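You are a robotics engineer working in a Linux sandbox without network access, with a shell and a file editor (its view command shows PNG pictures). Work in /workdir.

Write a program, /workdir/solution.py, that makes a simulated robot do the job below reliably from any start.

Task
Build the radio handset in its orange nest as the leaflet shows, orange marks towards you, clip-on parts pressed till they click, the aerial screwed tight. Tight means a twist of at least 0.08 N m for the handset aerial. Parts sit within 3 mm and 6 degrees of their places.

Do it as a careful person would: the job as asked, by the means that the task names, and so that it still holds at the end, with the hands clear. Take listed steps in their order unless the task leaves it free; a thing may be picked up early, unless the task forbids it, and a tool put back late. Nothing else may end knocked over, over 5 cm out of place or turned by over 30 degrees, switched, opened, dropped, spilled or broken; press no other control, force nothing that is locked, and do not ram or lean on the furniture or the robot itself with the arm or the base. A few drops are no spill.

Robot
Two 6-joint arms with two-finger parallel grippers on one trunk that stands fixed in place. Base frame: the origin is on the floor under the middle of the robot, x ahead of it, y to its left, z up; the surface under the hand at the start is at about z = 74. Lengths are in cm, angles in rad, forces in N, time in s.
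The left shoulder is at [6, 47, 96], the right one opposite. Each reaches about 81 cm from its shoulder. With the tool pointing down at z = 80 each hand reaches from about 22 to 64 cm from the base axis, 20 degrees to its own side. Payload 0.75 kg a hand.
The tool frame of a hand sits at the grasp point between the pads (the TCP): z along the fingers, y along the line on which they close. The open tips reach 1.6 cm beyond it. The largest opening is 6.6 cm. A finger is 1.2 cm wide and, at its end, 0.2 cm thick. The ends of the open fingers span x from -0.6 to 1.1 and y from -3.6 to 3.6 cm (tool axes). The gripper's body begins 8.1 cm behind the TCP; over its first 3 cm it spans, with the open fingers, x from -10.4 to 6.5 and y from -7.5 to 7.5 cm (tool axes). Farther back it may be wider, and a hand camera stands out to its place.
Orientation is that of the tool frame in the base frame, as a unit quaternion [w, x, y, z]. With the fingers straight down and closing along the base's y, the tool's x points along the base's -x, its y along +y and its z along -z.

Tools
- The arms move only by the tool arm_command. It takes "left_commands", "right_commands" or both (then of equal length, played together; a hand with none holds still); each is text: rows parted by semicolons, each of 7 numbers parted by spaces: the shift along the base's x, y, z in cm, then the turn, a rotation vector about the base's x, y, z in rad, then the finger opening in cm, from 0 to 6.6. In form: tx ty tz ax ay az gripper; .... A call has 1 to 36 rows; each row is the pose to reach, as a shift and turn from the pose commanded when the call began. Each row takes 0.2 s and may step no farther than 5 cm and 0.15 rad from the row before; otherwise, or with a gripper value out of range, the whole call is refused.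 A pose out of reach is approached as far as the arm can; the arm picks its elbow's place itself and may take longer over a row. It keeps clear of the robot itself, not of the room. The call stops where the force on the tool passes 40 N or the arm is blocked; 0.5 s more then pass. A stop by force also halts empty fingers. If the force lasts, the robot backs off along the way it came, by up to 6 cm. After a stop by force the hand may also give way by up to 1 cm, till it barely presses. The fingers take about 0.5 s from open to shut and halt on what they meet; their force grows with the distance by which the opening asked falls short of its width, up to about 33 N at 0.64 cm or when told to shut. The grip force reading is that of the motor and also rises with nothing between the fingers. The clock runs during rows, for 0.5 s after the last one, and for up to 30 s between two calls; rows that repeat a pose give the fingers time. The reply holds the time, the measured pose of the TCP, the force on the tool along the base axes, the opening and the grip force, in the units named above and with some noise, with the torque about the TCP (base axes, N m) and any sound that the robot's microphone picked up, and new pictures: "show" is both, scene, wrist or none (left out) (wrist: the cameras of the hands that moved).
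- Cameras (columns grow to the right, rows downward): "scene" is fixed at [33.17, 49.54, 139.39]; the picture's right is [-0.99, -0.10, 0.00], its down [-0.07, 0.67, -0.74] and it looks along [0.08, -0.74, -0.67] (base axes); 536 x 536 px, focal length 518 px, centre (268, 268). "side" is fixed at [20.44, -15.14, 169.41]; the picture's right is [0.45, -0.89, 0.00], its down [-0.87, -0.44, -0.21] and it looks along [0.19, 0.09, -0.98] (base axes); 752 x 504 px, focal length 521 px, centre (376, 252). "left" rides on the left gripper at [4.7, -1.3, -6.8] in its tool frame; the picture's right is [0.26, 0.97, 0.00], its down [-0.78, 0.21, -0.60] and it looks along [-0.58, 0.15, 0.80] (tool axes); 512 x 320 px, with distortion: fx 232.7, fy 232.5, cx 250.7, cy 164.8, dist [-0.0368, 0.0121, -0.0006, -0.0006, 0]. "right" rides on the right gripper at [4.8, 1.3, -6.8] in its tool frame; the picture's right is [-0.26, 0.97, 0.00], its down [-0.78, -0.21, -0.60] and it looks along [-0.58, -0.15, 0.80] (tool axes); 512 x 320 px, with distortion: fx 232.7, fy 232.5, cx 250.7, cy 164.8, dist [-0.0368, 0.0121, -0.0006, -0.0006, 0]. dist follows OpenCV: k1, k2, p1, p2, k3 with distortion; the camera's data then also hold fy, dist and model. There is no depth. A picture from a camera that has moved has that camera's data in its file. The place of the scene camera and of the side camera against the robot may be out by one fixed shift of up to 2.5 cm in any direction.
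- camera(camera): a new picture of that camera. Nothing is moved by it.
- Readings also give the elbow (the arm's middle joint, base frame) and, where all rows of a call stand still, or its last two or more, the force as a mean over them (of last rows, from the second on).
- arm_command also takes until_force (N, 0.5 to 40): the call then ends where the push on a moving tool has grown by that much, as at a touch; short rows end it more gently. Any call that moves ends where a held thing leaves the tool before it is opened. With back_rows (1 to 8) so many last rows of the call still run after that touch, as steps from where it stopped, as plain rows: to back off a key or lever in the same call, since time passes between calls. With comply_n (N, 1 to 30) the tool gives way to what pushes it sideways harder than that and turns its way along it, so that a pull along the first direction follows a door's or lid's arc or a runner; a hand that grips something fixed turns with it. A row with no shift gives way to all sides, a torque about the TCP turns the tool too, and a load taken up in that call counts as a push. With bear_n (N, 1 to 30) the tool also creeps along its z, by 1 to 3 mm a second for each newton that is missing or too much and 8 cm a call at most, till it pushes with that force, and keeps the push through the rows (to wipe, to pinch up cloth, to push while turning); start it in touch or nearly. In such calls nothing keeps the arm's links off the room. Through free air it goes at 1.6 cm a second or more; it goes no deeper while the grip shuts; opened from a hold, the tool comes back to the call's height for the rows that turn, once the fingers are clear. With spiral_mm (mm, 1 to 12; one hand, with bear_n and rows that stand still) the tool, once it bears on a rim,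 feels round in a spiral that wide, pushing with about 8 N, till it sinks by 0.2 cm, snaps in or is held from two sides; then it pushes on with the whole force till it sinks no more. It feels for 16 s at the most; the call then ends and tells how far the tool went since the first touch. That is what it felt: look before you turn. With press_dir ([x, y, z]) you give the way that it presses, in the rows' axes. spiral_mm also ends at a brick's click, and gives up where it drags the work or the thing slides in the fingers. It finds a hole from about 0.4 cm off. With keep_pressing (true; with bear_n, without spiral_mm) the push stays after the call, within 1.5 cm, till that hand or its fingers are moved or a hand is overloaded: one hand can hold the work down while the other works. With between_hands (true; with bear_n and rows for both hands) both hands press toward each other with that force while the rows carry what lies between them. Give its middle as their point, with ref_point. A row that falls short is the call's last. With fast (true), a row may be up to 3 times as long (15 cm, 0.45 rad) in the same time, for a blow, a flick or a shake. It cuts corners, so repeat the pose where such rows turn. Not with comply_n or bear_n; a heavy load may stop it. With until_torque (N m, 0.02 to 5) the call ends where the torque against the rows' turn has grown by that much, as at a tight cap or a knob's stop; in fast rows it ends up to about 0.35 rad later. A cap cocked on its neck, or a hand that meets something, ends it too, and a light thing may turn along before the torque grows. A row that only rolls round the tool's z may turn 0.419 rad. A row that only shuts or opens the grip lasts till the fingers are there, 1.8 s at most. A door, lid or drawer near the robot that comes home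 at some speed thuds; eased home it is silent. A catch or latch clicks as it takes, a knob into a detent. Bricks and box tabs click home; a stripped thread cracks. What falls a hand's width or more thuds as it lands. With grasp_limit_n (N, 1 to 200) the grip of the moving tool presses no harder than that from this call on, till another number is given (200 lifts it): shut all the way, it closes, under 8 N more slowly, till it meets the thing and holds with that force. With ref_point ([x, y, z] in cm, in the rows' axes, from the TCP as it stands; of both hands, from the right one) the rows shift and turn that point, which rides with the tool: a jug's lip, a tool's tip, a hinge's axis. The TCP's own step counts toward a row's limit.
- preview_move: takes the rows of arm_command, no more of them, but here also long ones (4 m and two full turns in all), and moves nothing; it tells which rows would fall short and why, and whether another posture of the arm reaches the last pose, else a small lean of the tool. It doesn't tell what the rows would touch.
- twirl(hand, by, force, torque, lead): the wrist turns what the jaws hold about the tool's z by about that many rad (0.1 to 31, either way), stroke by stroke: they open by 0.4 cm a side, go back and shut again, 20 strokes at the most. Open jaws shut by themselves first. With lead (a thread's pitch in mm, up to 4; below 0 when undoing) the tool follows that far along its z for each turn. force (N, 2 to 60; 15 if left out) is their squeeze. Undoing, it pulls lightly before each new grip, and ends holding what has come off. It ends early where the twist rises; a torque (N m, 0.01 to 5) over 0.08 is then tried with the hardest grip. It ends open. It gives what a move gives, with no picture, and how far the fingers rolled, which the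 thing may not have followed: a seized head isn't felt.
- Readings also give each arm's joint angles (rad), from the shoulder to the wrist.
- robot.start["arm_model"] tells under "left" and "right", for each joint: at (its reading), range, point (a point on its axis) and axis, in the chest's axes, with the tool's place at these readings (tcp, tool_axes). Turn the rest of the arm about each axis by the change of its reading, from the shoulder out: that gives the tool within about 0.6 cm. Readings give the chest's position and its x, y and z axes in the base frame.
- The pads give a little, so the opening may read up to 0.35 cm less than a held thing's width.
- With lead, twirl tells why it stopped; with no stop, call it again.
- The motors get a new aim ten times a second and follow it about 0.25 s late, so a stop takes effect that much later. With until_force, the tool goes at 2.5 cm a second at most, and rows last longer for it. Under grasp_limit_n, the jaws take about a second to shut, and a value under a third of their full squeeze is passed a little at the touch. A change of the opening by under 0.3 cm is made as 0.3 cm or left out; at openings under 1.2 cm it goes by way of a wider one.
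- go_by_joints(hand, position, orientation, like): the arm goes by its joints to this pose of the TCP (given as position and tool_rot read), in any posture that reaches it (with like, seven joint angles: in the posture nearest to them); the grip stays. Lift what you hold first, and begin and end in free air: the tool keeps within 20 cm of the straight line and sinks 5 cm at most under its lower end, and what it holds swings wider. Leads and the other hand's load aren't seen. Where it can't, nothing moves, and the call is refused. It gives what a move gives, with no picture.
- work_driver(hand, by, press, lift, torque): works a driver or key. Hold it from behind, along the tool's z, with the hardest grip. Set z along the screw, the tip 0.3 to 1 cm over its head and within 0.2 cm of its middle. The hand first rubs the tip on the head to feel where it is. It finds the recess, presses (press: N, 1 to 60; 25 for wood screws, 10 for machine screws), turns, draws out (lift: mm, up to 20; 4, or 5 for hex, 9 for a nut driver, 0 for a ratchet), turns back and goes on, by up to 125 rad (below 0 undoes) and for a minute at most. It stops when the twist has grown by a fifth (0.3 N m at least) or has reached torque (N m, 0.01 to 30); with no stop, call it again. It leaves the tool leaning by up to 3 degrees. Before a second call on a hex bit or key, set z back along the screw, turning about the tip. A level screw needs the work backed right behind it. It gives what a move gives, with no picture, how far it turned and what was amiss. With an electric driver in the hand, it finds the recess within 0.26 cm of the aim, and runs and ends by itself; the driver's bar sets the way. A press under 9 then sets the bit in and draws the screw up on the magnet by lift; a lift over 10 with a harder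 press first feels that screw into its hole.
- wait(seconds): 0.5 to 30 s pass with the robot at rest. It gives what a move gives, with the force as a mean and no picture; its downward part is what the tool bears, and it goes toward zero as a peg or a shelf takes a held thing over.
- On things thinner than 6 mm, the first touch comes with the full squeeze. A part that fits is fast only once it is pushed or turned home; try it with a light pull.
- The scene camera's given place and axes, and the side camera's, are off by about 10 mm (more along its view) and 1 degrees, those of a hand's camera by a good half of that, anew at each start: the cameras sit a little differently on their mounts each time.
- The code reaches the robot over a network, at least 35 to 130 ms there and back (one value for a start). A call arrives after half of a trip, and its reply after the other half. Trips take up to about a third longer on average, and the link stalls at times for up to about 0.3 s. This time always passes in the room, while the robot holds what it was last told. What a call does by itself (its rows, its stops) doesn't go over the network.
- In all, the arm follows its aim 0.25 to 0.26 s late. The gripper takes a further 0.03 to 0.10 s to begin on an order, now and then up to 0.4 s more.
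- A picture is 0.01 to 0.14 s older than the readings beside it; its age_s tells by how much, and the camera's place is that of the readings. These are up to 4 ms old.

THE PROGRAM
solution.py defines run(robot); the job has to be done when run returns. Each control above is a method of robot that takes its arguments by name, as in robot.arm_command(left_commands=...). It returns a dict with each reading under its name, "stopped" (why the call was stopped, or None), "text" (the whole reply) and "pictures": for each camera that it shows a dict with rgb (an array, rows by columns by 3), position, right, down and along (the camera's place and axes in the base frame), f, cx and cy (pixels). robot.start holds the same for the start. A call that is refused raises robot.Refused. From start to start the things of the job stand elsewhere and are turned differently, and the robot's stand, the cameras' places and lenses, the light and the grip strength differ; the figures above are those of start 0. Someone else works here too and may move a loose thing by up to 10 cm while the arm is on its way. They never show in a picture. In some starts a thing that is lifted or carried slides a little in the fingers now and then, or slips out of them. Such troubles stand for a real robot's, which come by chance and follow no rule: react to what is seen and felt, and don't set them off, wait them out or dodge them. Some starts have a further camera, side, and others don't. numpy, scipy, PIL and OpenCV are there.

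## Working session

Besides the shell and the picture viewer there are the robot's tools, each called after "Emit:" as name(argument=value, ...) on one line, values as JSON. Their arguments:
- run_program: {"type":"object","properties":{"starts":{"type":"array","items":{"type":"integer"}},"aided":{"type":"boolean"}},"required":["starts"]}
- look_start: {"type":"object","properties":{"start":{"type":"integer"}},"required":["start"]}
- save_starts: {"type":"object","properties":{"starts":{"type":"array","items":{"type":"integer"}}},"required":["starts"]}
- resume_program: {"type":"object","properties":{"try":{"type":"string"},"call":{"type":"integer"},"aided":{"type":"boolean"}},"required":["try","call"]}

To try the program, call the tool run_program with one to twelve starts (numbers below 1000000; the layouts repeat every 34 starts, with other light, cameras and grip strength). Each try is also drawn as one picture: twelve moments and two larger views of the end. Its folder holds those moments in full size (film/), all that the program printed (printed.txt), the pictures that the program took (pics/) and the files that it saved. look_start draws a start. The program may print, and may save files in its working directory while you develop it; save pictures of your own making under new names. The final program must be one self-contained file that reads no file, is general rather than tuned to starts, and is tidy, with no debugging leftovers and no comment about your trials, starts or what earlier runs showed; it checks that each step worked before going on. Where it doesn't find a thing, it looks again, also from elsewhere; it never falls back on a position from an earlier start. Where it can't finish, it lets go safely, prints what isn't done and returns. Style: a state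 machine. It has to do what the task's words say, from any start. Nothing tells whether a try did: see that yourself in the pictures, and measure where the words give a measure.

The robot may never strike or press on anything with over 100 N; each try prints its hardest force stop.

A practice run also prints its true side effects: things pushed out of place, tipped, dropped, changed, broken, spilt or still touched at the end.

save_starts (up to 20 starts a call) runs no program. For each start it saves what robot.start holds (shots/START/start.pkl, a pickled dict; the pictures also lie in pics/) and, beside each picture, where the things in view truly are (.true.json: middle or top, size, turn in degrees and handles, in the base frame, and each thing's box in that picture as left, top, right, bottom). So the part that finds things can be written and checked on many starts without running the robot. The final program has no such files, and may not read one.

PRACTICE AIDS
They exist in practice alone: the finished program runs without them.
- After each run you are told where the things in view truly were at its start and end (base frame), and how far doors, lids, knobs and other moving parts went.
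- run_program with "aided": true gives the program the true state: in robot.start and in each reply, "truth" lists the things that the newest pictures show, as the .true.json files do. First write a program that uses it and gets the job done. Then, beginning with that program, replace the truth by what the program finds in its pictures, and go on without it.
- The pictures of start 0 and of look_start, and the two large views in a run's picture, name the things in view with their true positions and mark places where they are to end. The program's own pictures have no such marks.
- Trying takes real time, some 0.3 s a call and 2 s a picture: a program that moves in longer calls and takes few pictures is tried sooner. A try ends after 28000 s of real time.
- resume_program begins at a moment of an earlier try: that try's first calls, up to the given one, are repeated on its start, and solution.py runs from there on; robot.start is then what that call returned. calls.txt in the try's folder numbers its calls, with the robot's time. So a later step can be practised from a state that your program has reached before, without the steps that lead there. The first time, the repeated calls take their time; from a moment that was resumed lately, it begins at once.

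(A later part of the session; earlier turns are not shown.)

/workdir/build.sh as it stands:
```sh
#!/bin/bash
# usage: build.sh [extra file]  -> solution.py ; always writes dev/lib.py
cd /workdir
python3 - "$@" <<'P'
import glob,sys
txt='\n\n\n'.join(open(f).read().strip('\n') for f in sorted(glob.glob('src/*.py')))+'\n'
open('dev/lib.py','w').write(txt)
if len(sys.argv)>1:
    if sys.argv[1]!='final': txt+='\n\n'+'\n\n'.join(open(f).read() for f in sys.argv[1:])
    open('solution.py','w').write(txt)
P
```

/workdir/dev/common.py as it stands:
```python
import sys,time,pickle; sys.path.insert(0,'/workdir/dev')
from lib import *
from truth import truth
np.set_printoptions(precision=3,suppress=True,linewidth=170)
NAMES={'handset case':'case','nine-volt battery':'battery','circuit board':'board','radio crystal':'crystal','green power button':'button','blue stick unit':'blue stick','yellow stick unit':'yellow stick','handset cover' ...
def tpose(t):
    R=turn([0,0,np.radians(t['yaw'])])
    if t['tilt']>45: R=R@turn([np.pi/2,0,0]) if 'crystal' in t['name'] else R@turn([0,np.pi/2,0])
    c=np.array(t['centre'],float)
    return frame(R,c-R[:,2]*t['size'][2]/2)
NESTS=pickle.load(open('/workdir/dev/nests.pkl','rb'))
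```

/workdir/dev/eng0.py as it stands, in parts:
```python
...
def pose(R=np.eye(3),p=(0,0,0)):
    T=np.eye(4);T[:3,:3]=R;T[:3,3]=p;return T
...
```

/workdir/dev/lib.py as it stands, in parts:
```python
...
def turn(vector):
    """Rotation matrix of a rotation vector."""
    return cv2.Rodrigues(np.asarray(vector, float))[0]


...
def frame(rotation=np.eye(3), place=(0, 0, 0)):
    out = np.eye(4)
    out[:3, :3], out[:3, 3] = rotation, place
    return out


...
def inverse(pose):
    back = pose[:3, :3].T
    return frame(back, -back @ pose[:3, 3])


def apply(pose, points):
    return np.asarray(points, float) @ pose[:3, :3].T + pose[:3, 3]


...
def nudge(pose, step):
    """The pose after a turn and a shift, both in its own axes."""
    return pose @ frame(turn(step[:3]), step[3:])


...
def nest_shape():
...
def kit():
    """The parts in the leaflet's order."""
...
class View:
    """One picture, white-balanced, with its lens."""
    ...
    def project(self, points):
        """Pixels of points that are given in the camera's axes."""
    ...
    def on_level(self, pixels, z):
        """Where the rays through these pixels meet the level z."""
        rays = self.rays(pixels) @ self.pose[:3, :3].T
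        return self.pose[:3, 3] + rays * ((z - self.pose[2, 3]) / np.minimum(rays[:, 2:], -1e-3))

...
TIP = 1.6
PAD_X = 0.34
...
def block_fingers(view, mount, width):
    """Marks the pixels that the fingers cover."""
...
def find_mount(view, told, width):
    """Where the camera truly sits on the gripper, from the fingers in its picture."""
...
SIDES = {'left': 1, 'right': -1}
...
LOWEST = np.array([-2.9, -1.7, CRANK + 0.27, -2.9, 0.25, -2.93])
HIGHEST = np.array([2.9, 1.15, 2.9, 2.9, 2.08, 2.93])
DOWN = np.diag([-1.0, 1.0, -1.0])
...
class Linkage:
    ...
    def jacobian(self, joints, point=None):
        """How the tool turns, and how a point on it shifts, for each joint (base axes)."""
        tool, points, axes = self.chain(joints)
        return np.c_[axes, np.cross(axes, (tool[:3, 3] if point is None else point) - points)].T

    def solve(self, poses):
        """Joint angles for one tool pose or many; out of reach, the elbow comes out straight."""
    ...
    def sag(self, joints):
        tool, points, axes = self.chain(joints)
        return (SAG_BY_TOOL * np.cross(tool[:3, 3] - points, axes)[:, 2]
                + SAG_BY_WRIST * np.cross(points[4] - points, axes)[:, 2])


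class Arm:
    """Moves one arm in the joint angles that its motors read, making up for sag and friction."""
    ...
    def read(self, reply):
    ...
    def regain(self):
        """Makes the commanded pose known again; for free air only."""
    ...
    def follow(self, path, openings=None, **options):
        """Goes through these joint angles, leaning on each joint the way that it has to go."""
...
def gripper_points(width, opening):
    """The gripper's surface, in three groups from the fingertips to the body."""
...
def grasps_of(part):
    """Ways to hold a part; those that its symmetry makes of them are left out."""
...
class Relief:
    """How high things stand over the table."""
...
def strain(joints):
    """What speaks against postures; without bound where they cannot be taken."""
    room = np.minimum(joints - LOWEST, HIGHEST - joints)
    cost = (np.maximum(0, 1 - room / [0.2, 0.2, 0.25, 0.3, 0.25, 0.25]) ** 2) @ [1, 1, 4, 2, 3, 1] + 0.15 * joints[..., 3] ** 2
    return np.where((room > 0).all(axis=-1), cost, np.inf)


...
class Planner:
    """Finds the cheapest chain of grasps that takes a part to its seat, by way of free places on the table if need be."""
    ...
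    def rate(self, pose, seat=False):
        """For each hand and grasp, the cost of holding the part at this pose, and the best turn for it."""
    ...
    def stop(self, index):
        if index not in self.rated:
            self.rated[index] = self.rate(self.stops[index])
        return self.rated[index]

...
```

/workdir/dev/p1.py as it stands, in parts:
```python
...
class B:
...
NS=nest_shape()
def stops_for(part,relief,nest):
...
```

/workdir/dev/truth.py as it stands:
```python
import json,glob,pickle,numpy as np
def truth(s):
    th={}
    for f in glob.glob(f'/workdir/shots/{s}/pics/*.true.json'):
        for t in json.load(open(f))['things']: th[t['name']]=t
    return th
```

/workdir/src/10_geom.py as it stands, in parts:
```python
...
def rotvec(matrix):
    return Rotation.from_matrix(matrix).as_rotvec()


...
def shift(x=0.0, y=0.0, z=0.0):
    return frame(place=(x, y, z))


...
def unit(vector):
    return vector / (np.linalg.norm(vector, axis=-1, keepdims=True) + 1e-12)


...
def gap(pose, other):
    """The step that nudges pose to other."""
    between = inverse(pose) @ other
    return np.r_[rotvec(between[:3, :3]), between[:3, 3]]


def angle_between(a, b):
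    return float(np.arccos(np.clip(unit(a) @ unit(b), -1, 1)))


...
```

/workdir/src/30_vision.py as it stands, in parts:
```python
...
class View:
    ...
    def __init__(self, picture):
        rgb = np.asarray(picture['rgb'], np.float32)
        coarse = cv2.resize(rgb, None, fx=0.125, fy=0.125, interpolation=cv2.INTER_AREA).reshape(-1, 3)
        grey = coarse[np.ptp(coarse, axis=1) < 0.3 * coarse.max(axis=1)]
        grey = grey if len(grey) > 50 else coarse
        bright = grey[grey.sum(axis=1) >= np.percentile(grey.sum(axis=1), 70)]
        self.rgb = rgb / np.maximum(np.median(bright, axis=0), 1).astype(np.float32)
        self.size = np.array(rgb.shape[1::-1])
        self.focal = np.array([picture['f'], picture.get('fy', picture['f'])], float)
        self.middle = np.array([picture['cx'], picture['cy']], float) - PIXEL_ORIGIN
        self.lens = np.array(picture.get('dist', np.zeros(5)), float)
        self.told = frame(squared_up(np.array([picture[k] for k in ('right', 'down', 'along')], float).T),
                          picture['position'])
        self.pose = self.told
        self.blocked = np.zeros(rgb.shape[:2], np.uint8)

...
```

View /workdir/tmp/a.png

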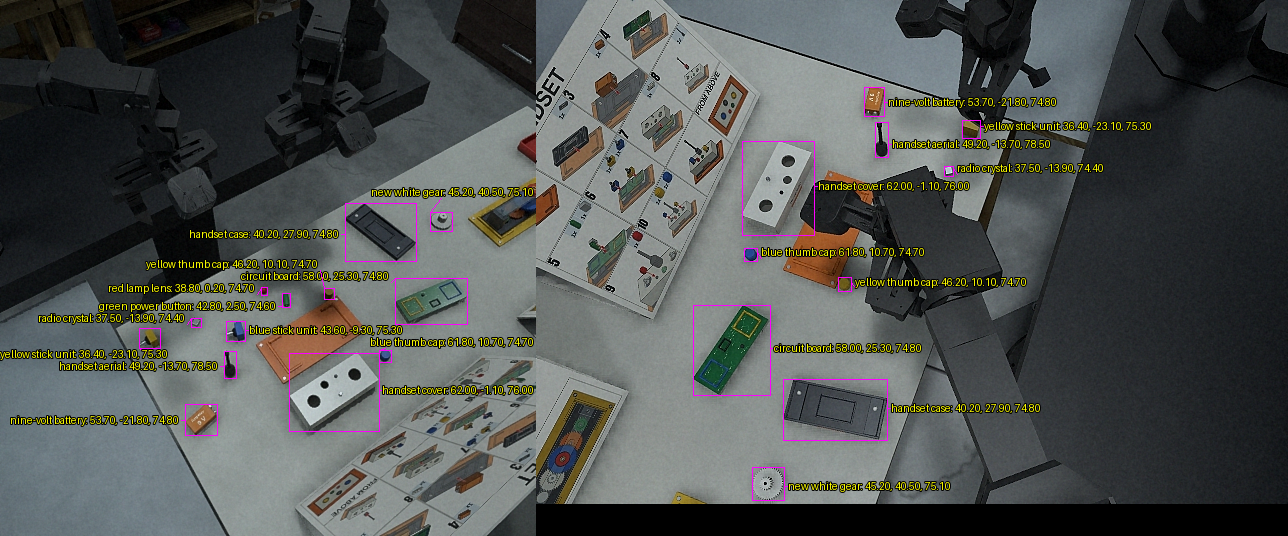

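```bash
cd /workdir/dev; cat > nests2.py <<'E'
from common import *
from scipy.optimize import least_squares
import json
N=nest_shape();out={}
for s in range(34):
    st=pickle.load(open(f'../shots/{s}/start.pkl','rb'));res=[]
    for cam in('scene','side'):
        if cam not in st['pictures']: continue
        v=View(st['pictures'][cam]);th=json.load(open(f'../shots/{s}/pics/000_{cam}.true.json'))['things']
        th=[t for t in th if max(t['size'])<15 and min(t['box'][:2])>1 and t['box'][2]<v.size[0]-2 and t['box'][3]<v.size[1]-2]
        C=np.array([t['centre'] for t in th]);px=np.array([[(t['box'][0]+t['box'][2])/2,(t['box'][1]+t['box'][3])/2] for t in th])
        f=lambda d:np.r_[(v.project(apply(inverse(nudge(v.told,d)),C))-px).ravel(),d/([.02]*3+[2]*3)]
        v.pose=nudge(v.told,least_squares(f,np.zeros(6),loss='soft_l1').x)
        hsv=cv2.cvtColor(np.clip(v.rgb,0,5),cv2.COLOR_RGB2HSV)
        m=((hsv[...,0]>12)&(hsv[...,0]<38)&(hsv[...,1]>.5)).astype('u1')
        n,lab,stt,c=cv2.connectedComponentsWithStats(m)
        for k in np.argsort(-stt[1:,4])[:3]+1:
            P=v.on_level(np.argwhere(lab==k)[:,::-1],74.4)[:,:2];(x,y),(a,b),ang=cv2.minAreaRect(P.astype('f4'))
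            if a<b: a,b,ang=b,a,ang+90
            if 30<x<65 and abs(y)<25: res.append((abs(a-18.6)+abs(b-8.9),x,y,(ang%180)-180))
    out[s]=min(res)[1:];print(s,np.round(min(res),1),end=' | ')
pickle.dump(out,open('nests.pkl','wb'))
E
OPENBLAS_NUM_THREADS=1 python3 nests2.py
```

```text
Traceback (most recent call last):
  File "/workdir/dev/nests2.py", line 10, in <module>
    th=[t for t in th if max(t['size'])<15 and min(t['box'][:2])>1 and t['box'][2]<v.size[0]-2 and t['box'][3]<v.size[1]-2]
                                                   ~^^^^^^^
KeyError: 'box'
```

```bash
cd /workdir/dev; sed -i "s/th=\[t for t in th if max/th=[t for t in th if 'box' in t and max/" nests2.py; OPENBLAS_NUM_THREADS=1 python3 nests2.py
```

```text
0 [  0.1  46.8 -12.9 -90.1] | 1 [  0.6  46.7  -7.7 -90.1] | 2 [  0.4  51.7   7.5 -90.1] | 3 [  0.3  51.9   7.  -90.3] | 4 [  0.3  46.5   7.1 -89.7] | 5 [  0.1  51.9   1.8 -89.7] | 6 [  0.2  46.6   2.2 -89.5] | 7 [  0.3  42.   -2.9 -89.5] | 8 [  4.3  46.8   5.1 -90.3] | 9 [  0.2  46.6  -2.9 -89.9] | 10 [  0.2  51.8  -3.  -90. ] | 11 [  0.1  46.5  -8.3 -90. ] | 12 [  0.5  46.8  -7.9 -90.2] | 13 [  0.2  41.9  -7.8 -89.9] | 14 [  0.4  46.6   1.9 -90.1] | 15 [  0.2  46.8  -8.1 -89.7] | 16 [  0.2  46.9   6.8 -90. ] | 17 [  0.3  41.6  -7.7 -90.1] | 18 [  0.2  46.7  -3.1 -89.9] | 19 [  0.4  46.8   7.5 -89.9] | 20 [  0.2  51.8   6.6 -90.3] | 21 [  0.2  41.9  -3.3 -90.1] | 22 [  0.2  51.8   7.1 -90. ] | 23 [  1.1  51.    2.  -89.4] | 24 [  0.1  46.7  -8.3 -89.9] | 25 [  0.2  41.8  -7.9 -90. ] | 26 [  0.1  46.7  -2.8 -89.8] | 27 [  0.3  51.9   1.8 -89.9] | 28 [  0.2  51.6  -7.9 -89.6] | 29 [  0.4  46.7 -12.6 -90.2] | 30 [  0.1  46.9   7.1 -90.1] | 31 [  0.4  46.8  -2.7 -90.6] | 32 [  0.2  46.8 -13.2 -89.7] | 33 [  0.1  41.9  -8.2 -90.1] | 
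```

```bash
cd /workdir/dev; (OPENBLAS_NUM_THREADS=1 timeout 560 python3 p1.py $(seq 0 16) > ../tmp/pa.txt &  OPENBLAS_NUM_THREADS=1 timeout 560 python3 p1.py $(seq 17 33) > ../tmp/pb.txt; wait); cat ../tmp/pa.txt ../tmp/pb.txt | cut -c1-260
```

```text
{'case': 2210, 'battery': 2372, 'board': 2088, 'button': 1220, 'crystal': 1167, 'blue stick': 945, 'yellow stick': 945, 'cover': 2796, 'aerial': 1665, 'lens': 348, 'blue cap': 552, 'yellow cap': 552} 9.596444606781006
0 case:r0>0(1) bary:r0>0(0) bord:l0>0|r0>0(1) buon:r37>-52(7) cral:NONE blck:l-45>45(6) yeck:r0>0|r-45>45(6) coer:r7>7(0) aeal:r0>0(1) lens:r-14>-14(3) blap:r-14>-14(2) yeap:r-14>-14(2) 14s
1 case:r-7>-7(1) bary:r7>7(1) bord:l30>30(3) buon:r-45>45(6) cral:NONE blck:r-45>45(5) yeck:r0>0|r-45>45(5) coer:r-30>-30(3) aeal:r0>0(1) lens:l29>29(3) blap:r-14>-14(2) yeap:r29>29(4) 12s
2 case:l14>14(1) bary:r0>0|l14>14(1) bord:l14>14(1) buon:r-45>44(7) cral:NONE blck:l-45>44(5) yeck:r-45>44(5) coer:l37>37(4) aeal:r45>44(7) lens:l-14>-14(3) blap:r22>22|l-14>-14(3) yeap:l-22>-22(3) 16s
3 case:l14>14(1) bary:l14>14(1) bord:l7>7(2) buon:l-45>45(6) cral:NONE blck:r0>0|l-45>45(5) yeck:r-45>45(9) coer:NONE aeal:r37>37(4) lens:l-14>-14(3) blap:l22>22(3) yeap:r29>29(3) 14s
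4 case:l7>7(1) bary:l30>30(3) bord:l0>0(1) buon:r-45>44(8) cral:NONE blck:l-45>44(5) yeck:r7>7|r-45>44(5) coer:l30>30(3) aeal:r-30>-30(3) lens:l-14>-14(3) blap:r-45>-45(7) yeap:r22>22(2) 11s
5 case:r-30>-30(5) bary:l22>22(2) bord:l22>22(2) buon:l-45>45(6) cral:NONE blck:l0>0|l-45>45(5) yeck:r0>0|r-45>45(5) coer:NONE aeal:r29>29(2) lens:l-14>-14(3) blap:r-37>-37(5) yeap:r22>22(2) 16s
6 case:l14>14(1) bary:l14>14(1) bord:l14>14(1) buon:r15>15|r-45>45(6) cral:NONE blck:r0>0|l-45>45(5) yeck:r37>-52(7) coer:l37>37(6) aeal:r-22>-22(2) lens:l-14>-14(3) blap:l22>22(2) yeap:r22>22(2) 17s
7 case:r7>7(1) bary:l14>14(1) bord:l14>14(1) buon:l0>0|l-45>45(6) cral:NONE blck:r-45>45(5) yeck:l0>0|r-45>45(5) coer:l22>22(1) aeal:r7>7(1) lens:l-14>-14(3) blap:r-14>-14(2) yeap:r-14>-14(2) 18s
8 case:l7>7(1) bary:r0>0|l7>7(1) bord:l0>0(1) buon:l0>0|l-45>44(6) cral:NONE blck:r0>0|l-45>44(5) yeck:l0>0|l-45>44(5) coer:l30>30(3) aeal:r29>29(2) lens:NONE blap:NONE yeap:r22>22(2) 34s
9 case:r-14>-14(1) bary:r7>7(1) bord:l22>22(2) buon:l-14>-14|l-45>45(6) cral:NONE blck:l0>0|l-45>45(5) yeck:r-45>45(6) coer:NONE aeal:r15>15(1) lens:l-14>-14(3) blap:r-22>-22(3) yeap:r-14>-14(2) 29s
10 case:l7>7|r15>15(2) bary:NONE bord:l37>37(5) buon:l37>37|l-45>44(7) cral:NONE blck:r-45>44(6) yeck:r-45>44(5) coer:r-14>-14(5) aeal:r-22>-22(2) lens:r-22>-22(3) blap:NONE yeap:r-14>-14(2) 33s
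11 case:r0>0(1) bary:r0>0(1) bord:l30>30(4) buon:r0>0|r-45>44(6) cral:NONE blck:r37>-52(7) yeck:r-45>44(5) coer:r15>15(5) aeal:r15>15(1) lens:r-14>-14(3) blap:l22>22(2) yeap:r-14>-14(2) 20s
12 case:r0>0(1) bary:r-7>-7(2) bord:l30>30(4) buon:l0>0|l-45>44(6) cral:NONE blck:r37>-52(7) yeck:r-45>44(5) coer:r-22>-22|r0>0(2) aeal:r0>0(1) lens:l29>29(4) blap:l22>22(2) yeap:r-14>-14(2) 27s
13 case:r15>15(2) bary:r0>0(0) bord:l22>22(2) buon:r-44>45(6) cral:NONE blck:r0>0|r-45>45(5) yeck:r-45>45(5) coer:r0>0(0) aeal:r0>0(1) lens:r-14>-14(3) blap:r-14>-14(2) yeap:r-14>-14(2) 18s
14 case:l14>14(1) bary:r22>22(1) bord:l-7>-7(1) buon:r37>-52(9) cral:NONE blck:l-7>-7|l-45>44(5) yeck:r-45>44(5) coer:l37>37(4) aeal:r-22>-22(2) lens:l-14>-14(3) blap:l-14>-14(2) yeap:r-14>-14(2) 17s
15 case:r0>0(1) bary:r0>0(1) bord:l37>37(4) buon:l0>0|r-45>45(6) cral:NONE blck:r45>-45(10) yeck:r-45>45(5) coer:r-22>-22(3) aeal:r7>7(1) lens:l29>29(3) blap:r-14>-14(2) yeap:r-14>-14(2) 22s
16 case:l7>7(1) bary:r29>29(3) bord:l0>0(1) buon:l0>0|l-45>45(6) cral:NONE blck:r22>22|l-45>45(5) yeck:r-45>45(5) coer:r-45>-45(9) aeal:r29>29(2) lens:l29>29(3) blap:NONE yeap:l-22>-22(3) 31s
208
{'case': 2210, 'battery': 2372, 'board': 2088, 'button': 1220, 'crystal': 1167, 'blue stick': 945, 'yellow stick': 945, 'cover': 2796, 'aerial': 1665, 'lens': 348, 'blue cap': 552, 'yellow cap': 552} 9.359957933425903
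17 case:r0>0(1) bary:r0>0(0) bord:l22>22(2) buon:l-45>45(6) cral:NONE blck:r-45>45(6) yeck:r-7>-7|r-45>45(5) coer:r-14>-14(1) aeal:r0>0(1) lens:l-22>-22(3) blap:r-14>-14(2) yeap:r-14>-14(2) 12s
18 case:r15>15(1) bary:r-7>-7(2) bord:l22>22(2) buon:l-37>52(9) cral:NONE blck:l7>7|l-45>45(5) yeck:r15>15|r-45>45(5) coer:r29>29(2) aeal:r7>7(1) lens:l-14>-14(3) blap:r-22>-22(3) yeap:r-14>-14(2) 14s
19 case:l7>7(1) bary:r0>0|l7>7(1) bord:l0>0(1) buon:l-45>45(6) cral:NONE blck:r7>7|l-45>45(5) yeck:NONE coer:l30>30(3) aeal:r29>29(3) lens:l-14>-14(3) blap:r-45>-45(8) yeap:l-14>-14(2) 20s
20 case:l14>14(1) bary:l14>14(2) bord:l14>14(1) buon:NONE cral:NONE blck:r-22>-22|l-45>45(5) yeck:r-45>45(7) coer:l30>30(2) aeal:r37>37(4) lens:l-14>-14(3) blap:r22>22|l-14>-14(2) yeap:r29>29(3) 19s
21 case:r7>7(1) bary:r15>15(1) bord:l14>14(1) buon:l0>0|l-45>45(6) cral:NONE blck:r-7>-7|r-45>45(5) yeck:r0>0|r-45>45(5) coer:l7>7(1) aeal:r0>0(1) lens:r-14>-14(3) blap:r-14>-14(2) yeap:r-14>-14(2) 20s
22 case:l14>14(1) bary:l14>14(1) bord:l14>14(1) buon:r-7>-7|l-45>44(6) cral:NONE blck:NONE yeck:r-14>-14|l-45>44(5) coer:NONE aeal:r37>37(5) lens:l-14>-14(3) blap:l-14>-14(2) yeap:r29>29(3) 23s
23 case:l22>22(2) bary:r0>0|l22>22(2) bord:l22>22(2) buon:l-45>45(6) cral:NONE blck:r-7>-7|l-45>45(5) yeck:r-45>45(5) coer:NONE aeal:r29>29(2) lens:l-14>-14(3) blap:l29>29(3) yeap:l-30>-30(4) 20s
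24 case:l30>30(4) bary:r0>0(0) bord:r0>0(1) buon:r-45>45(6) cral:NONE blck:r37>-52(6) yeck:r-45>45(5) coer:r22>22(2) aeal:r15>15(1) lens:r-14>-14(3) blap:r-14>-14(2) yeap:r-14>-14(2) 10s
25 case:r7>7(1) bary:r7>7(1) bord:l0>0|r7>7(1) buon:l-45>45(6) cral:NONE blck:l-45>45(5) yeck:NONE coer:r0>0(0) aeal:r0>0(1) lens:l-22>-22(3) blap:r-14>-14(2) yeap:r-14>-14(2) 19s
26 case:l22>22(2) bary:r15>15(1) bord:l22>22(2) buon:r-45>45(6) cral:NONE blck:l37>-52(6) yeck:r0>0|r-45>45(5) coer:NONE aeal:r15>15(1) lens:l-14>-14(3) blap:r-22>-22(3) yeap:r-14>-14(2) 22s
27 case:l22>22(3) bary:r37>37(5) bord:l7>7|l22>22(2) buon:l-45>45(6) cral:NONE blck:l-45>45(5) yeck:r7>7|r-45>45(5) coer:NONE aeal:r29>29(2) lens:l-14>-14(3) blap:r-37>-37(6) yeap:r29>29(3) 23s
28 case:l7>7|r15>15(1) bary:r15>15(1) bord:r0>0(3) buon:l7>7|r-45>45(6) cral:NONE blck:r44>-45(10) yeck:r-45>45(5) coer:l37>37(8) aeal:r22>22(3) lens:l29>29(5) blap:r-22>-22(3) yeap:NONE 28s
29 case:r0>0(1) bary:r7>7(1) bord:l-7>-7|r0>0(1) buon:l-37>52(8) cral:NONE blck:r0>0|r-45>45(5) yeck:r0>0|r-45>45(5) coer:r15>15(1) aeal:r0>0(1) lens:r-22>-22(3) blap:r-14>-14(2) yeap:r-14>-14(2) 26s
30 case:l7>7(1) bary:r-37>-37(5) bord:l0>0(1) buon:l-45>45(6) cral:NONE blck:l-44>45(5) yeck:r-7>-7|l-45>45(5) coer:l29>29|l0>0(3) aeal:r29>29(3) lens:l-14>-14(3) blap:r-45>-45(8) yeap:r22>22(2) 22s
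31 case:r15>15(1) bary:r7>7(1) bord:NONE buon:l0>0|l-45>44(6) cral:NONE blck:l-45>44(5) yeck:r-45>44(5) coer:r-30>-30|r7>7(2) aeal:r15>15(1) lens:l-14>-14(3) blap:r-22>-22(3) yeap:r-14>-14(2) 30s
32 case:r0>0(1) bary:r0>0(0) bord:r14>14(2) buon:r0>0|r-45>45(6) cral:NONE blck:r-15>-15|r-45>45(5) yeck:r0>0|r-45>45(5) coer:r-7>-7(1) aeal:r0>0(1) lens:r29>29(3) blap:r-14>-14(2) yeap:r-14>-14(2) 32s
33 case:r0>0(1) bary:r0>0(0) bord:l15>15|r0>0(1) buon:r0>0|r-45>45(6) cral:NONE blck:l-45>45(5) yeck:r-37>52(8) coer:r15>15(1) aeal:r15>15(1) lens:l-22>-22(3) blap:l-14>-14(2) yeap:r-14>-14(2) 25s
209
```

```bash
cd /workdir/dev; cat > p3.py <<'E'
from common import *
parts=kit();p=parts[4];G=grasps_of(p)
for g in G:
    z=g.pose[:3,2]
    if g.width<1.35 and g.width>1 and abs(z[1]+.707)<.01 and z[2]<0: print(g.pose[:3,2],g.pose[:3,0],apply(g.pose,[PAD_X,0,TIP]),g.cost)
T=truth(1);print(T['radio crystal'],tpose(T['radio crystal']))
E
python3 p3.py
```

```text
[ 0.    -0.707 -0.707] [ 0.     0.707 -0.707] [0.    0.141 0.841] 1.5453296703296706
[ 0.    -0.707 -0.707] [ 0.     0.707 -0.707] [0.  0.  0.7] 1.0762117346938778
[ 0.    -0.707 -0.707] [ 0.     0.707 -0.707] [ 0.    -0.141  0.559] 0.7533482142857144
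[ 0.    -0.707 -0.707] [ 0.     0.707 -0.707] [ 0.    -0.318  0.382] 0.5580357142857144
[ 0.    -0.707 -0.707] [ 0.     0.707 -0.707] [ 0.    -0.566  0.134] 0.46359890109890123
[ 0.    -0.707 -0.707] [ 0.     0.707 -0.707] [0. 0. 1.] 1.674107142857143
[ 0.    -0.707 -0.707] [ 0.     0.707 -0.707] [ 0.    -0.141  0.859] 1.039100985221675
[ 0.    -0.707 -0.707] [ 0.     0.707 -0.707] [ 0.    -0.318  0.682] 0.7090336134453783
[ 0.    -0.707 -0.707] [ 0.     0.707 -0.707] [ 0.    -0.566  0.434] 0.5580357142857144
{'name': 'radio crystal', 'centre': [38.5, -17.0, 74.4], 'size': [1.3, 0.8, 1.4], 'yaw': 138.0, 'tilt': 90, 'foot_top_z': [74.0, 74.8], 'box': [53, 26, 73, 44]} [[ -0.743  -0.      0.669  38.032]
 [  0.669  -0.      0.743 -17.52 ]
 [  0.      1.      0.     74.4  ]
 [  0.      0.      0.      1.   ]]
```

```bash
cd /workdir/dev; sed -n '1,/^tot=0/p' p1.py | sed 's/^parts=kit().*/parts=kit()/' > p3.py; cat >> p3.py <<'E'
s=1;T=truth(s);nx,ny,nyaw=NESTS[s];N=frame(turn(np.radians(nyaw)*Z),(nx,ny,74))
for k,v in NAMES.items(): [p for p in parts if p.name==v][0].pose=tpose(T[k])
for p in parts[:4]: p.pose=N@p.seat
p=parts[4];G=grasps_of(p);R=Relief(74.);R.add(NS,N)
for o in parts:
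    if o is not p: R.add(o.shape,o.pose)
st=stops_for(p,R,N);P=Planner(p,G,B(),R,st)
a=P.rate(p.pose)[0];b=P.rate(N@p.seat,True)[0]
for k in np.flatnonzero(np.isfinite(a).any(0)):
    if abs(G[k].pose[2,2])>.6: print(G[k].pose[:3,2],apply(G[k].pose,[PAD_X,0,TIP]),a[:,k],b[:,k])
print(len(st),[np.isfinite(P.stop(k)[0]).sum() for k in range(0,len(st),6)])
E
python3 p3.py
```

```text
180 [np.int64(186), np.int64(194), np.int64(182), np.int64(182), np.int64(348), np.int64(348), np.int64(348), np.int64(339), np.int64(348), np.int64(339), np.int64(131), np.int64(128), np.int64(134), np.int64(130), np.int64(202), np.int64(208), np.int64(246), np.int64(260), np.int64(250), np.int64(263), np.int64(127), np.int64(120), np.int64(123), np.int64(116), np.int64(202), np.int64(208), np.int64(218), np.int64(245), np.int64(220), np.int64(240)]
```

```bash
cd /workdir/dev; cat >> p3.py <<'E'
ks=[k for k,g in enumerate(G) if abs(abs(g.pose[2,2])-.707)<.01 and g.width<1.35 and g.width>1 and g.pose[2,2]<0]
for k in ks: print(G[k].pose[:3,2],apply(G[k].pose,[PAD_X,0,TIP]),b[:,k],min(P.stop(j)[0][:,k].min() for j in range(24)))
print(st[0])
E
python3 p3.py
```

```text
180 [np.int64(186), np.int64(194), np.int64(182), np.int64(182), np.int64(348), np.int64(348), np.int64(348), np.int64(339), np.int64(348), np.int64(339), np.int64(131), np.int64(128), np.int64(134), np.int64(130), np.int64(202), np.int64(208), np.int64(246), np.int64(260), np.int64(250), np.int64(263), np.int64(127), np.int64(120), np.int64(123), np.int64(116), np.int64(202), np.int64(208), np.int64(218), np.int64(245), np.int64(220), np.int64(240)]
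[ 0.    -0.707 -0.707] [0.    0.141 0.841] [inf inf] inf
[ 0.    -0.707 -0.707] [0.  0.  0.7] [inf inf] inf
[ 0.    -0.707 -0.707] [ 0.    -0.141  0.559] [inf inf] inf
[ 0.    -0.707 -0.707] [ 0.    -0.318  0.382] [inf inf] inf
[ 0.    -0.707 -0.707] [ 0.    -0.566  0.134] [inf inf] inf
[ 0.    -0.707 -0.707] [0. 0. 1.] [inf inf] inf
[ 0.    -0.707 -0.707] [ 0.    -0.141  0.859] [inf inf] inf
[ 0.    -0.707 -0.707] [ 0.    -0.318  0.682] [inf inf] inf
[ 0.    -0.707 -0.707] [ 0.    -0.566  0.434] [inf inf] inf
[ 0.     0.707 -0.707] [ 0.    -0.141  0.841] [inf inf] 3.3666164035880595
[ 0.     0.707 -0.707] [0.  0.  0.7] [inf inf] inf
[ 0.     0.707 -0.707] [0.    0.141 0.559] [inf inf] inf
[ 0.     0.707 -0.707] [0.    0.318 0.382] [inf inf] inf
[ 0.     0.707 -0.707] [0.    0.566 0.134] [inf inf] inf
[ 0.     0.707 -0.707] [0. 0. 1.] [inf inf] inf
[ 0.     0.707 -0.707] [0.    0.141 0.859] [inf inf] inf
[ 0.     0.707 -0.707] [0.    0.318 0.682] [inf inf] inf
[ 0.     0.707 -0.707] [0.    0.566 0.434] [inf inf] inf
[[ 1.   0.   0.  32. ]
 [ 0.   0.  -1.   0.7]
 [ 0.   1.   0.  74.4]
 [ 0.   0.   0.   1. ]]
```

```bash
cd /workdir; cat > src/45_belief.py <<'E'
# ---------------------------------------------------------------- what is known, and how well


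class Calibration:
    """What an arm's readings miss: joint offsets, flex under its weight, play that changes as it moves, the gripper's seat."""

    PLAY = np.array([1.5, 1.5, 1.5, 2.5, 2.5, 3.0]) * 1e-3
    SPREADS = np.r_[[0.03] * 6, [1.0] * 6, PLAY, [0.006] * 3, [0.1] * 3]

    def __init__(self, linkage, mount):
        self.linkage, self.mount = linkage, mount
        self.values = np.zeros(24)
        self.seen_from = None

    def correct(self, step):
        self.values = self.values + step

    def error(self, joints):
        offsets, flex, play, _ = self.values.reshape(4, 6)
        return offsets + flex * self.linkage.sag(joints) + play

    def tool(self, joints):
        return nudge(self.linkage.tool(joints + self.error(joints)), self.values[18:])

    def joints_for(self, tools, near=None):
        """The readings at which the tool truly takes one pose, or roughly many poses like those near these readings."""
        joints = self.linkage.solve(tools @ inverse(nudge(np.eye(4), self.values[18:])))
        return joints - self.error(joints - self.error(joints) if near is None else near)

    def sensitivity(self, joints, pose):
        """How a thing that rides with the tool is nudged by each of the values."""
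        by_joints = np.kron(np.eye(2), pose[:3, :3].T) @ self.linkage.jacobian(joints + self.error(joints), pose[:3, 3])
        return np.c_[by_joints, by_joints * self.linkage.sag(joints), by_joints, carried(inverse(self.tool(joints)) @ pose)]


class Belief:
    """A Kalman filter over the arms' calibrations and the poses of the nest and the parts."""

    FLOOR = np.diag(np.square([0.002] * 3 + [0.015] * 3))

    def __init__(self):
        self.cov, self.slots = np.zeros((0, 0)), {}

    def reset(self, member, cov):
        """From now on the member is known this well, and apart from all else."""
        if member not in self.slots:
            self.slots[member] = slice(len(self.cov), len(self.cov) + len(cov))
            self.cov = np.pad(self.cov, (0, len(cov)))
        slot = self.slots[member]
        self.cov[slot], self.cov[:, slot] = 0, 0
        self.cov[slot, slot] = cov

    def loosen(self, member, cov):
        self.cov[self.slots[member], self.slots[member]] += cov

    def drift(self, calibration, joints):
        """Forgets as much of an arm's play as its way from the last picture to these readings calls for."""
        if calibration.seen_from is not None:
            way = np.abs(joints - calibration.seen_from)
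            kept = np.exp(-way.max() / 0.5 - 0.1 * np.tanh(way / 0.003))
            index = self.slots[calibration].start + np.arange(12, 18)
            calibration.values[12:18] *= kept
            self.cov[index] *= kept[:, None]
            self.cov[:, index] *= kept
            self.cov[index, index] += (1 - kept ** 2) * calibration.PLAY ** 2
        calibration.seen_from = joints

    def sensitivity(self, view, body):
        """How the body's pose against the camera is nudged by each unknown."""
        out = np.zeros((6, len(self.cov)))
        out[:, self.slots[body]] = np.eye(6)
        if body.carrier is not view.hand:
            out[:, self.slots[view.hand.calibration]] = -view.hand.calibration.sensitivity(view.joints, body.pose)
            if body.carrier:
                out[:, self.slots[body.carrier]] = carried(body.local)
        return out

    def spread(self, view, body):
        """The covariance of the body's pose against the camera."""
        sensitivity = self.sensitivity(view, body)
        return sensitivity @ self.cov @ sensitivity.T + self.FLOOR

    def absorb(self, view, body, match):
        """Takes in a match that was made with the present spread as its prior."""
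        sensitivity, firm = self.sensitivity(view, body), np.linalg.inv(self.spread(view, body))
        gain = self.cov @ sensitivity.T @ firm
        before = view.sees(body)
        wanted = sensitivity @ gain @ gap(before, match.pose)
        self.correct(gain @ gap(before, match.pose))
        self.correct(gain @ (wanted - gap(before, view.sees(body))))
        self.cov -= gain @ (np.linalg.inv(firm) - np.linalg.inv(firm + match.information)) @ gain.T
        self.cov = (self.cov + self.cov.T) / 2

    def correct(self, step):
        for member, slot in self.slots.items():
            member.correct(step[slot])
E
cat > src/55_motion.py <<'E'
# ---------------------------------------------------------------- moving a hand


class HandView(View):
    """A picture from a hand's camera."""

    def __init__(self, picture, hand):
        super().__init__(picture)
        self.hand, self.joints, self.width = hand, hand.arm.joints, hand.arm.width
        block_fingers(self, hand.calibration.mount, self.width)

    @property
    def pose(self):
        return self.hand.calibration.tool(self.joints) @ self.hand.calibration.mount

    def sees(self, body):
        """The body's pose in the camera's axes, as far as it is known."""
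        return inverse(self.pose) @ body.pose


def line(start, goal, count):
    step = np.r_[rotvec(goal[:3, :3] @ start[:3, :3].T), (goal - start)[:3, 3]]
    return [frame(turn(k * step[:3]) @ start[:3, :3], start[:3, 3] + k * step[3:]) for k in np.linspace(0, 1, count)]


def raised(pose, height):
    return shift(z=height) @ pose


class Hand:
    """An arm with its gripper and camera, moved in true poses."""

    FAST, SLOW, TURN = 4.2, 0.5, 0.135

    def __init__(self, robot, side, belief):
        self.robot, self.side, self.belief = robot, side, belief
        self.arm = Arm(robot, side)
        view = View(robot.start['pictures'][side])
        mount, _ = find_mount(view, inverse(self.arm.linkage.tool(self.arm.joints)) @ view.told, self.arm.width)
        self.calibration = Calibration(self.arm.linkage, mount)
        belief.reset(self.calibration, np.diag(Calibration.SPREADS ** 2))
        self.load = None

    @property
    def pose(self):
        return self.calibration.tool(self.arm.joints)

    def joints_for(self, tool):
        return np.clip(self.calibration.joints_for(tool), LOWEST - 0.05, HIGHEST + 0.05)

    def joints_along(self, tools):
        path = np.unwrap([self.calibration.joints_for(tool) for tool in tools], axis=0)
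        return np.clip(path, LOWEST - 0.05, HIGHEST + 0.05)

    def run(self, path, stride, opening=None, look=False):
        """Goes along a dense path of joint angles, easing in and out, at most stride a row."""
        tools = [self.arm.linkage.tool(joints) for joints in path]
        steps = np.array([gap(a, b) for a, b in zip(tools, tools[1:])]).reshape(-1, 2, 3)
        lengths = np.maximum((np.linalg.norm(steps, axis=2) / [self.TURN, stride]).max(axis=1),
                             np.abs(np.diff(path, axis=0)).max(axis=1) / 0.16)
        marks = np.r_[0, np.cumsum(lengths)]
        speeds, ramp = np.ones(1), 1.5 + stride / 2
        while speeds.sum() < marks[-1] or speeds.max() * ramp > len(speeds) + 1:
            counts = np.arange(1, len(speeds) + 2)
            speeds = np.minimum(1, np.minimum(counts, counts[::-1]) / ramp)
        places = np.cumsum(speeds) * marks[-1] / speeds.sum()
        rows = np.array([np.interp(places, marks, angles) for angles in np.transpose(path)]).T
        if not look:
            return self.arm.follow(rows, opening)
        self.arm.follow([*rows, rows[-1]], opening, show='wrist')
        return self.view(self.arm.reply)

    def view(self, reply):
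        self.belief.drift(self.calibration, self.arm.joints)
        return HandView(reply['pictures'][self.side], self)

    def swing(self, joints, look=False):
        """Goes straight by the joints; for free air only."""
        self.arm.bias /= 2
        return self.run(np.linspace(self.arm.joints, joints, 20), self.FAST, look=look)

    def glide(self, goal, stride=2.0, opening=None, look=False):
        """Goes in a straight line."""
        return self.run(self.joints_along(line(self.pose, goal, 8)), stride, opening, look)

    def aimed(self, eye, target, azimuth):
        """The tool pose that puts the camera at eye, looking at target, on the side of the fingers that azimuth gives."""
        along = unit(np.subtract(target, eye))
        right = unit(np.cross(along, [np.cos(azimuth), np.sin(azimuth), 0]))
        return frame(np.c_[right, np.cross(along, right), along], eye) @ inverse(self.calibration.mount)

    def park(self):
        self.swing(self.joints_for(frame(turn(-0.6 * SIDES[self.side] * Z) @ DOWN, (30, 43 * SIDES[self.side], 101))))
E
python3 - <<'E'
import re
p='/workdir/src/10_geom.py';s=open(p).read()
s=s.replace('''def angle_between''','''def carried(local):
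    """How a thing at this pose on a carrier is nudged as the carrier is."""
    back = local[:3, :3].T
    return np.block([[back, np.zeros((3, 3))], [back @ np.cross(np.eye(3), local[:3, 3]).T, back]])


def angle_between''');open(p,'w').write(s)
p='/workdir/src/30_vision.py';s=open(p).read()
s=s.replace("        self.pose = self.told\n","");open(p,'w').write(s)
E
./build.sh; cat > dev/s1.py <<'E'
import sys; sys.path.insert(0,'/workdir/dev')
from common import *
POSES=[((42,8,101),(45,4),-90),((40,27,99),(44,27),-90),((34,16,99),(33,14),0),((54,16,99),(56,13),0),((28,12,100),(46,6),180)]
def run(robot):
    b=Belief();H={s:Hand(robot,s,b) for s in SIDES};log=[]
    for h in H.values(): h.arm.regain()
    H['right'].park()
    for s,h in H.items():
        k=SIDES[s]
        for e,t,az in POSES:
            T=h.aimed((e[0],k*e[1],e[2]),(t[0],k*t[1],74),np.radians(az)*k)
            h.swing(h.joints_for(T),look=True);r=h.arm.reply
            log.append(dict(side=s,joints=h.arm.joints,goal=h.joints_for(T),width=h.arm.width,pic=r['pictures'][s],truth=r.get('truth')))
        if s=='left': h.park()
    pickle.dump(dict(log=log,start={k:v for k,v in robot.start.items()}),open('log.pkl','wb'))
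    print('t',r['t'])
if __name__=='__main__':
    class R: start=pickle.load(open('/workdir/shots/1/start.pkl','rb'))
    b=Belief()
    for s in SIDES:
        h=Hand(R,s,b);k=SIDES[s]
        for e,t,az in POSES:
            T=h.aimed((e[0],k*e[1],e[2]),(t[0],k*t[1],74),np.radians(az)*k);q=h.calibration.joints_for(T)
            print(s,q,strain(q),T[:3,3],apply(T,np.vstack(gripper_points(6.6,6.6)))[:,2].min())
    a=np.random.randn(6)*1e-5;L=nudge(np.eye(4),np.random.randn(6));print(gap(L,nudge(np.eye(4),a)@L)/(carried(L)@a))
    c=h.calibration;c.values=np.random.randn(24)*c.SPREADS;P=c.tool(q)@L;d=np.random.randn(24)*1e-5;S=c.sensitivity(q,P);c.correct(d);print(gap(P,c.tool(q)@L)/(S@d),c.joints_for(c.tool(q))-q)
E
cd dev; python3 s1.py
```

```text
left [0.639 0.447 1.642 0.956 0.69  1.258] 0.13707765846877956 [43.251  6.36  91.602] 88.34195633432489
left [0.245 0.175 2.089 0.9   0.776 0.877] 0.12162819610445416 [41.722 26.759 89.537] 87.13841688424786
left [ 1.071  0.175  2.068 -0.814  0.696 -1.711] 0.09946087022296797 [33.858 15.437 89.396] 87.76157940617729
left [ 0.7    0.539  1.529 -0.745  0.558 -2.108] 0.08331114609529745 [55.002 15.064 89.477] 88.00207894586094
left [0.857 0.319 1.628 0.214 1.06  0.505] 0.006871829467436737 [33.178  9.977 92.147] 89.77542215984218
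right [0.648 0.451 1.617 0.942 0.699 1.274] 0.1332378850216975 [43.269 -5.737 92.129] 88.78811515963937
right [0.262 0.172 2.076 0.896 0.779 0.891] 0.1203305190117735 [ 41.73  -26.066  89.969] 87.55689606926367
right [ 1.053  0.172  2.058 -0.811  0.693 -1.746] 0.09856201414903386 [ 34.567 -15.545  89.786] 88.13707229652545
right [ 0.69   0.542  1.507 -0.727  0.561 -2.149] 0.07938127465248133 [ 55.659 -15.197  89.943] 88.45052245076468
right [0.871 0.308 1.645 0.215 1.056 0.507] 0.006904596790094025 [32.365 -9.895 92.13 ] 89.76534377590241
[1. 1. 1. 1. 1. 1.]
[1.    1.002 0.997 0.991 1.    1.   ] [ 0. -0.  0. -0. -0. -0.]
```

```bash
cd /workdir; sed '/^if __name__/,$d' dev/s1.py > solution.py
```

```text
(no output)
```

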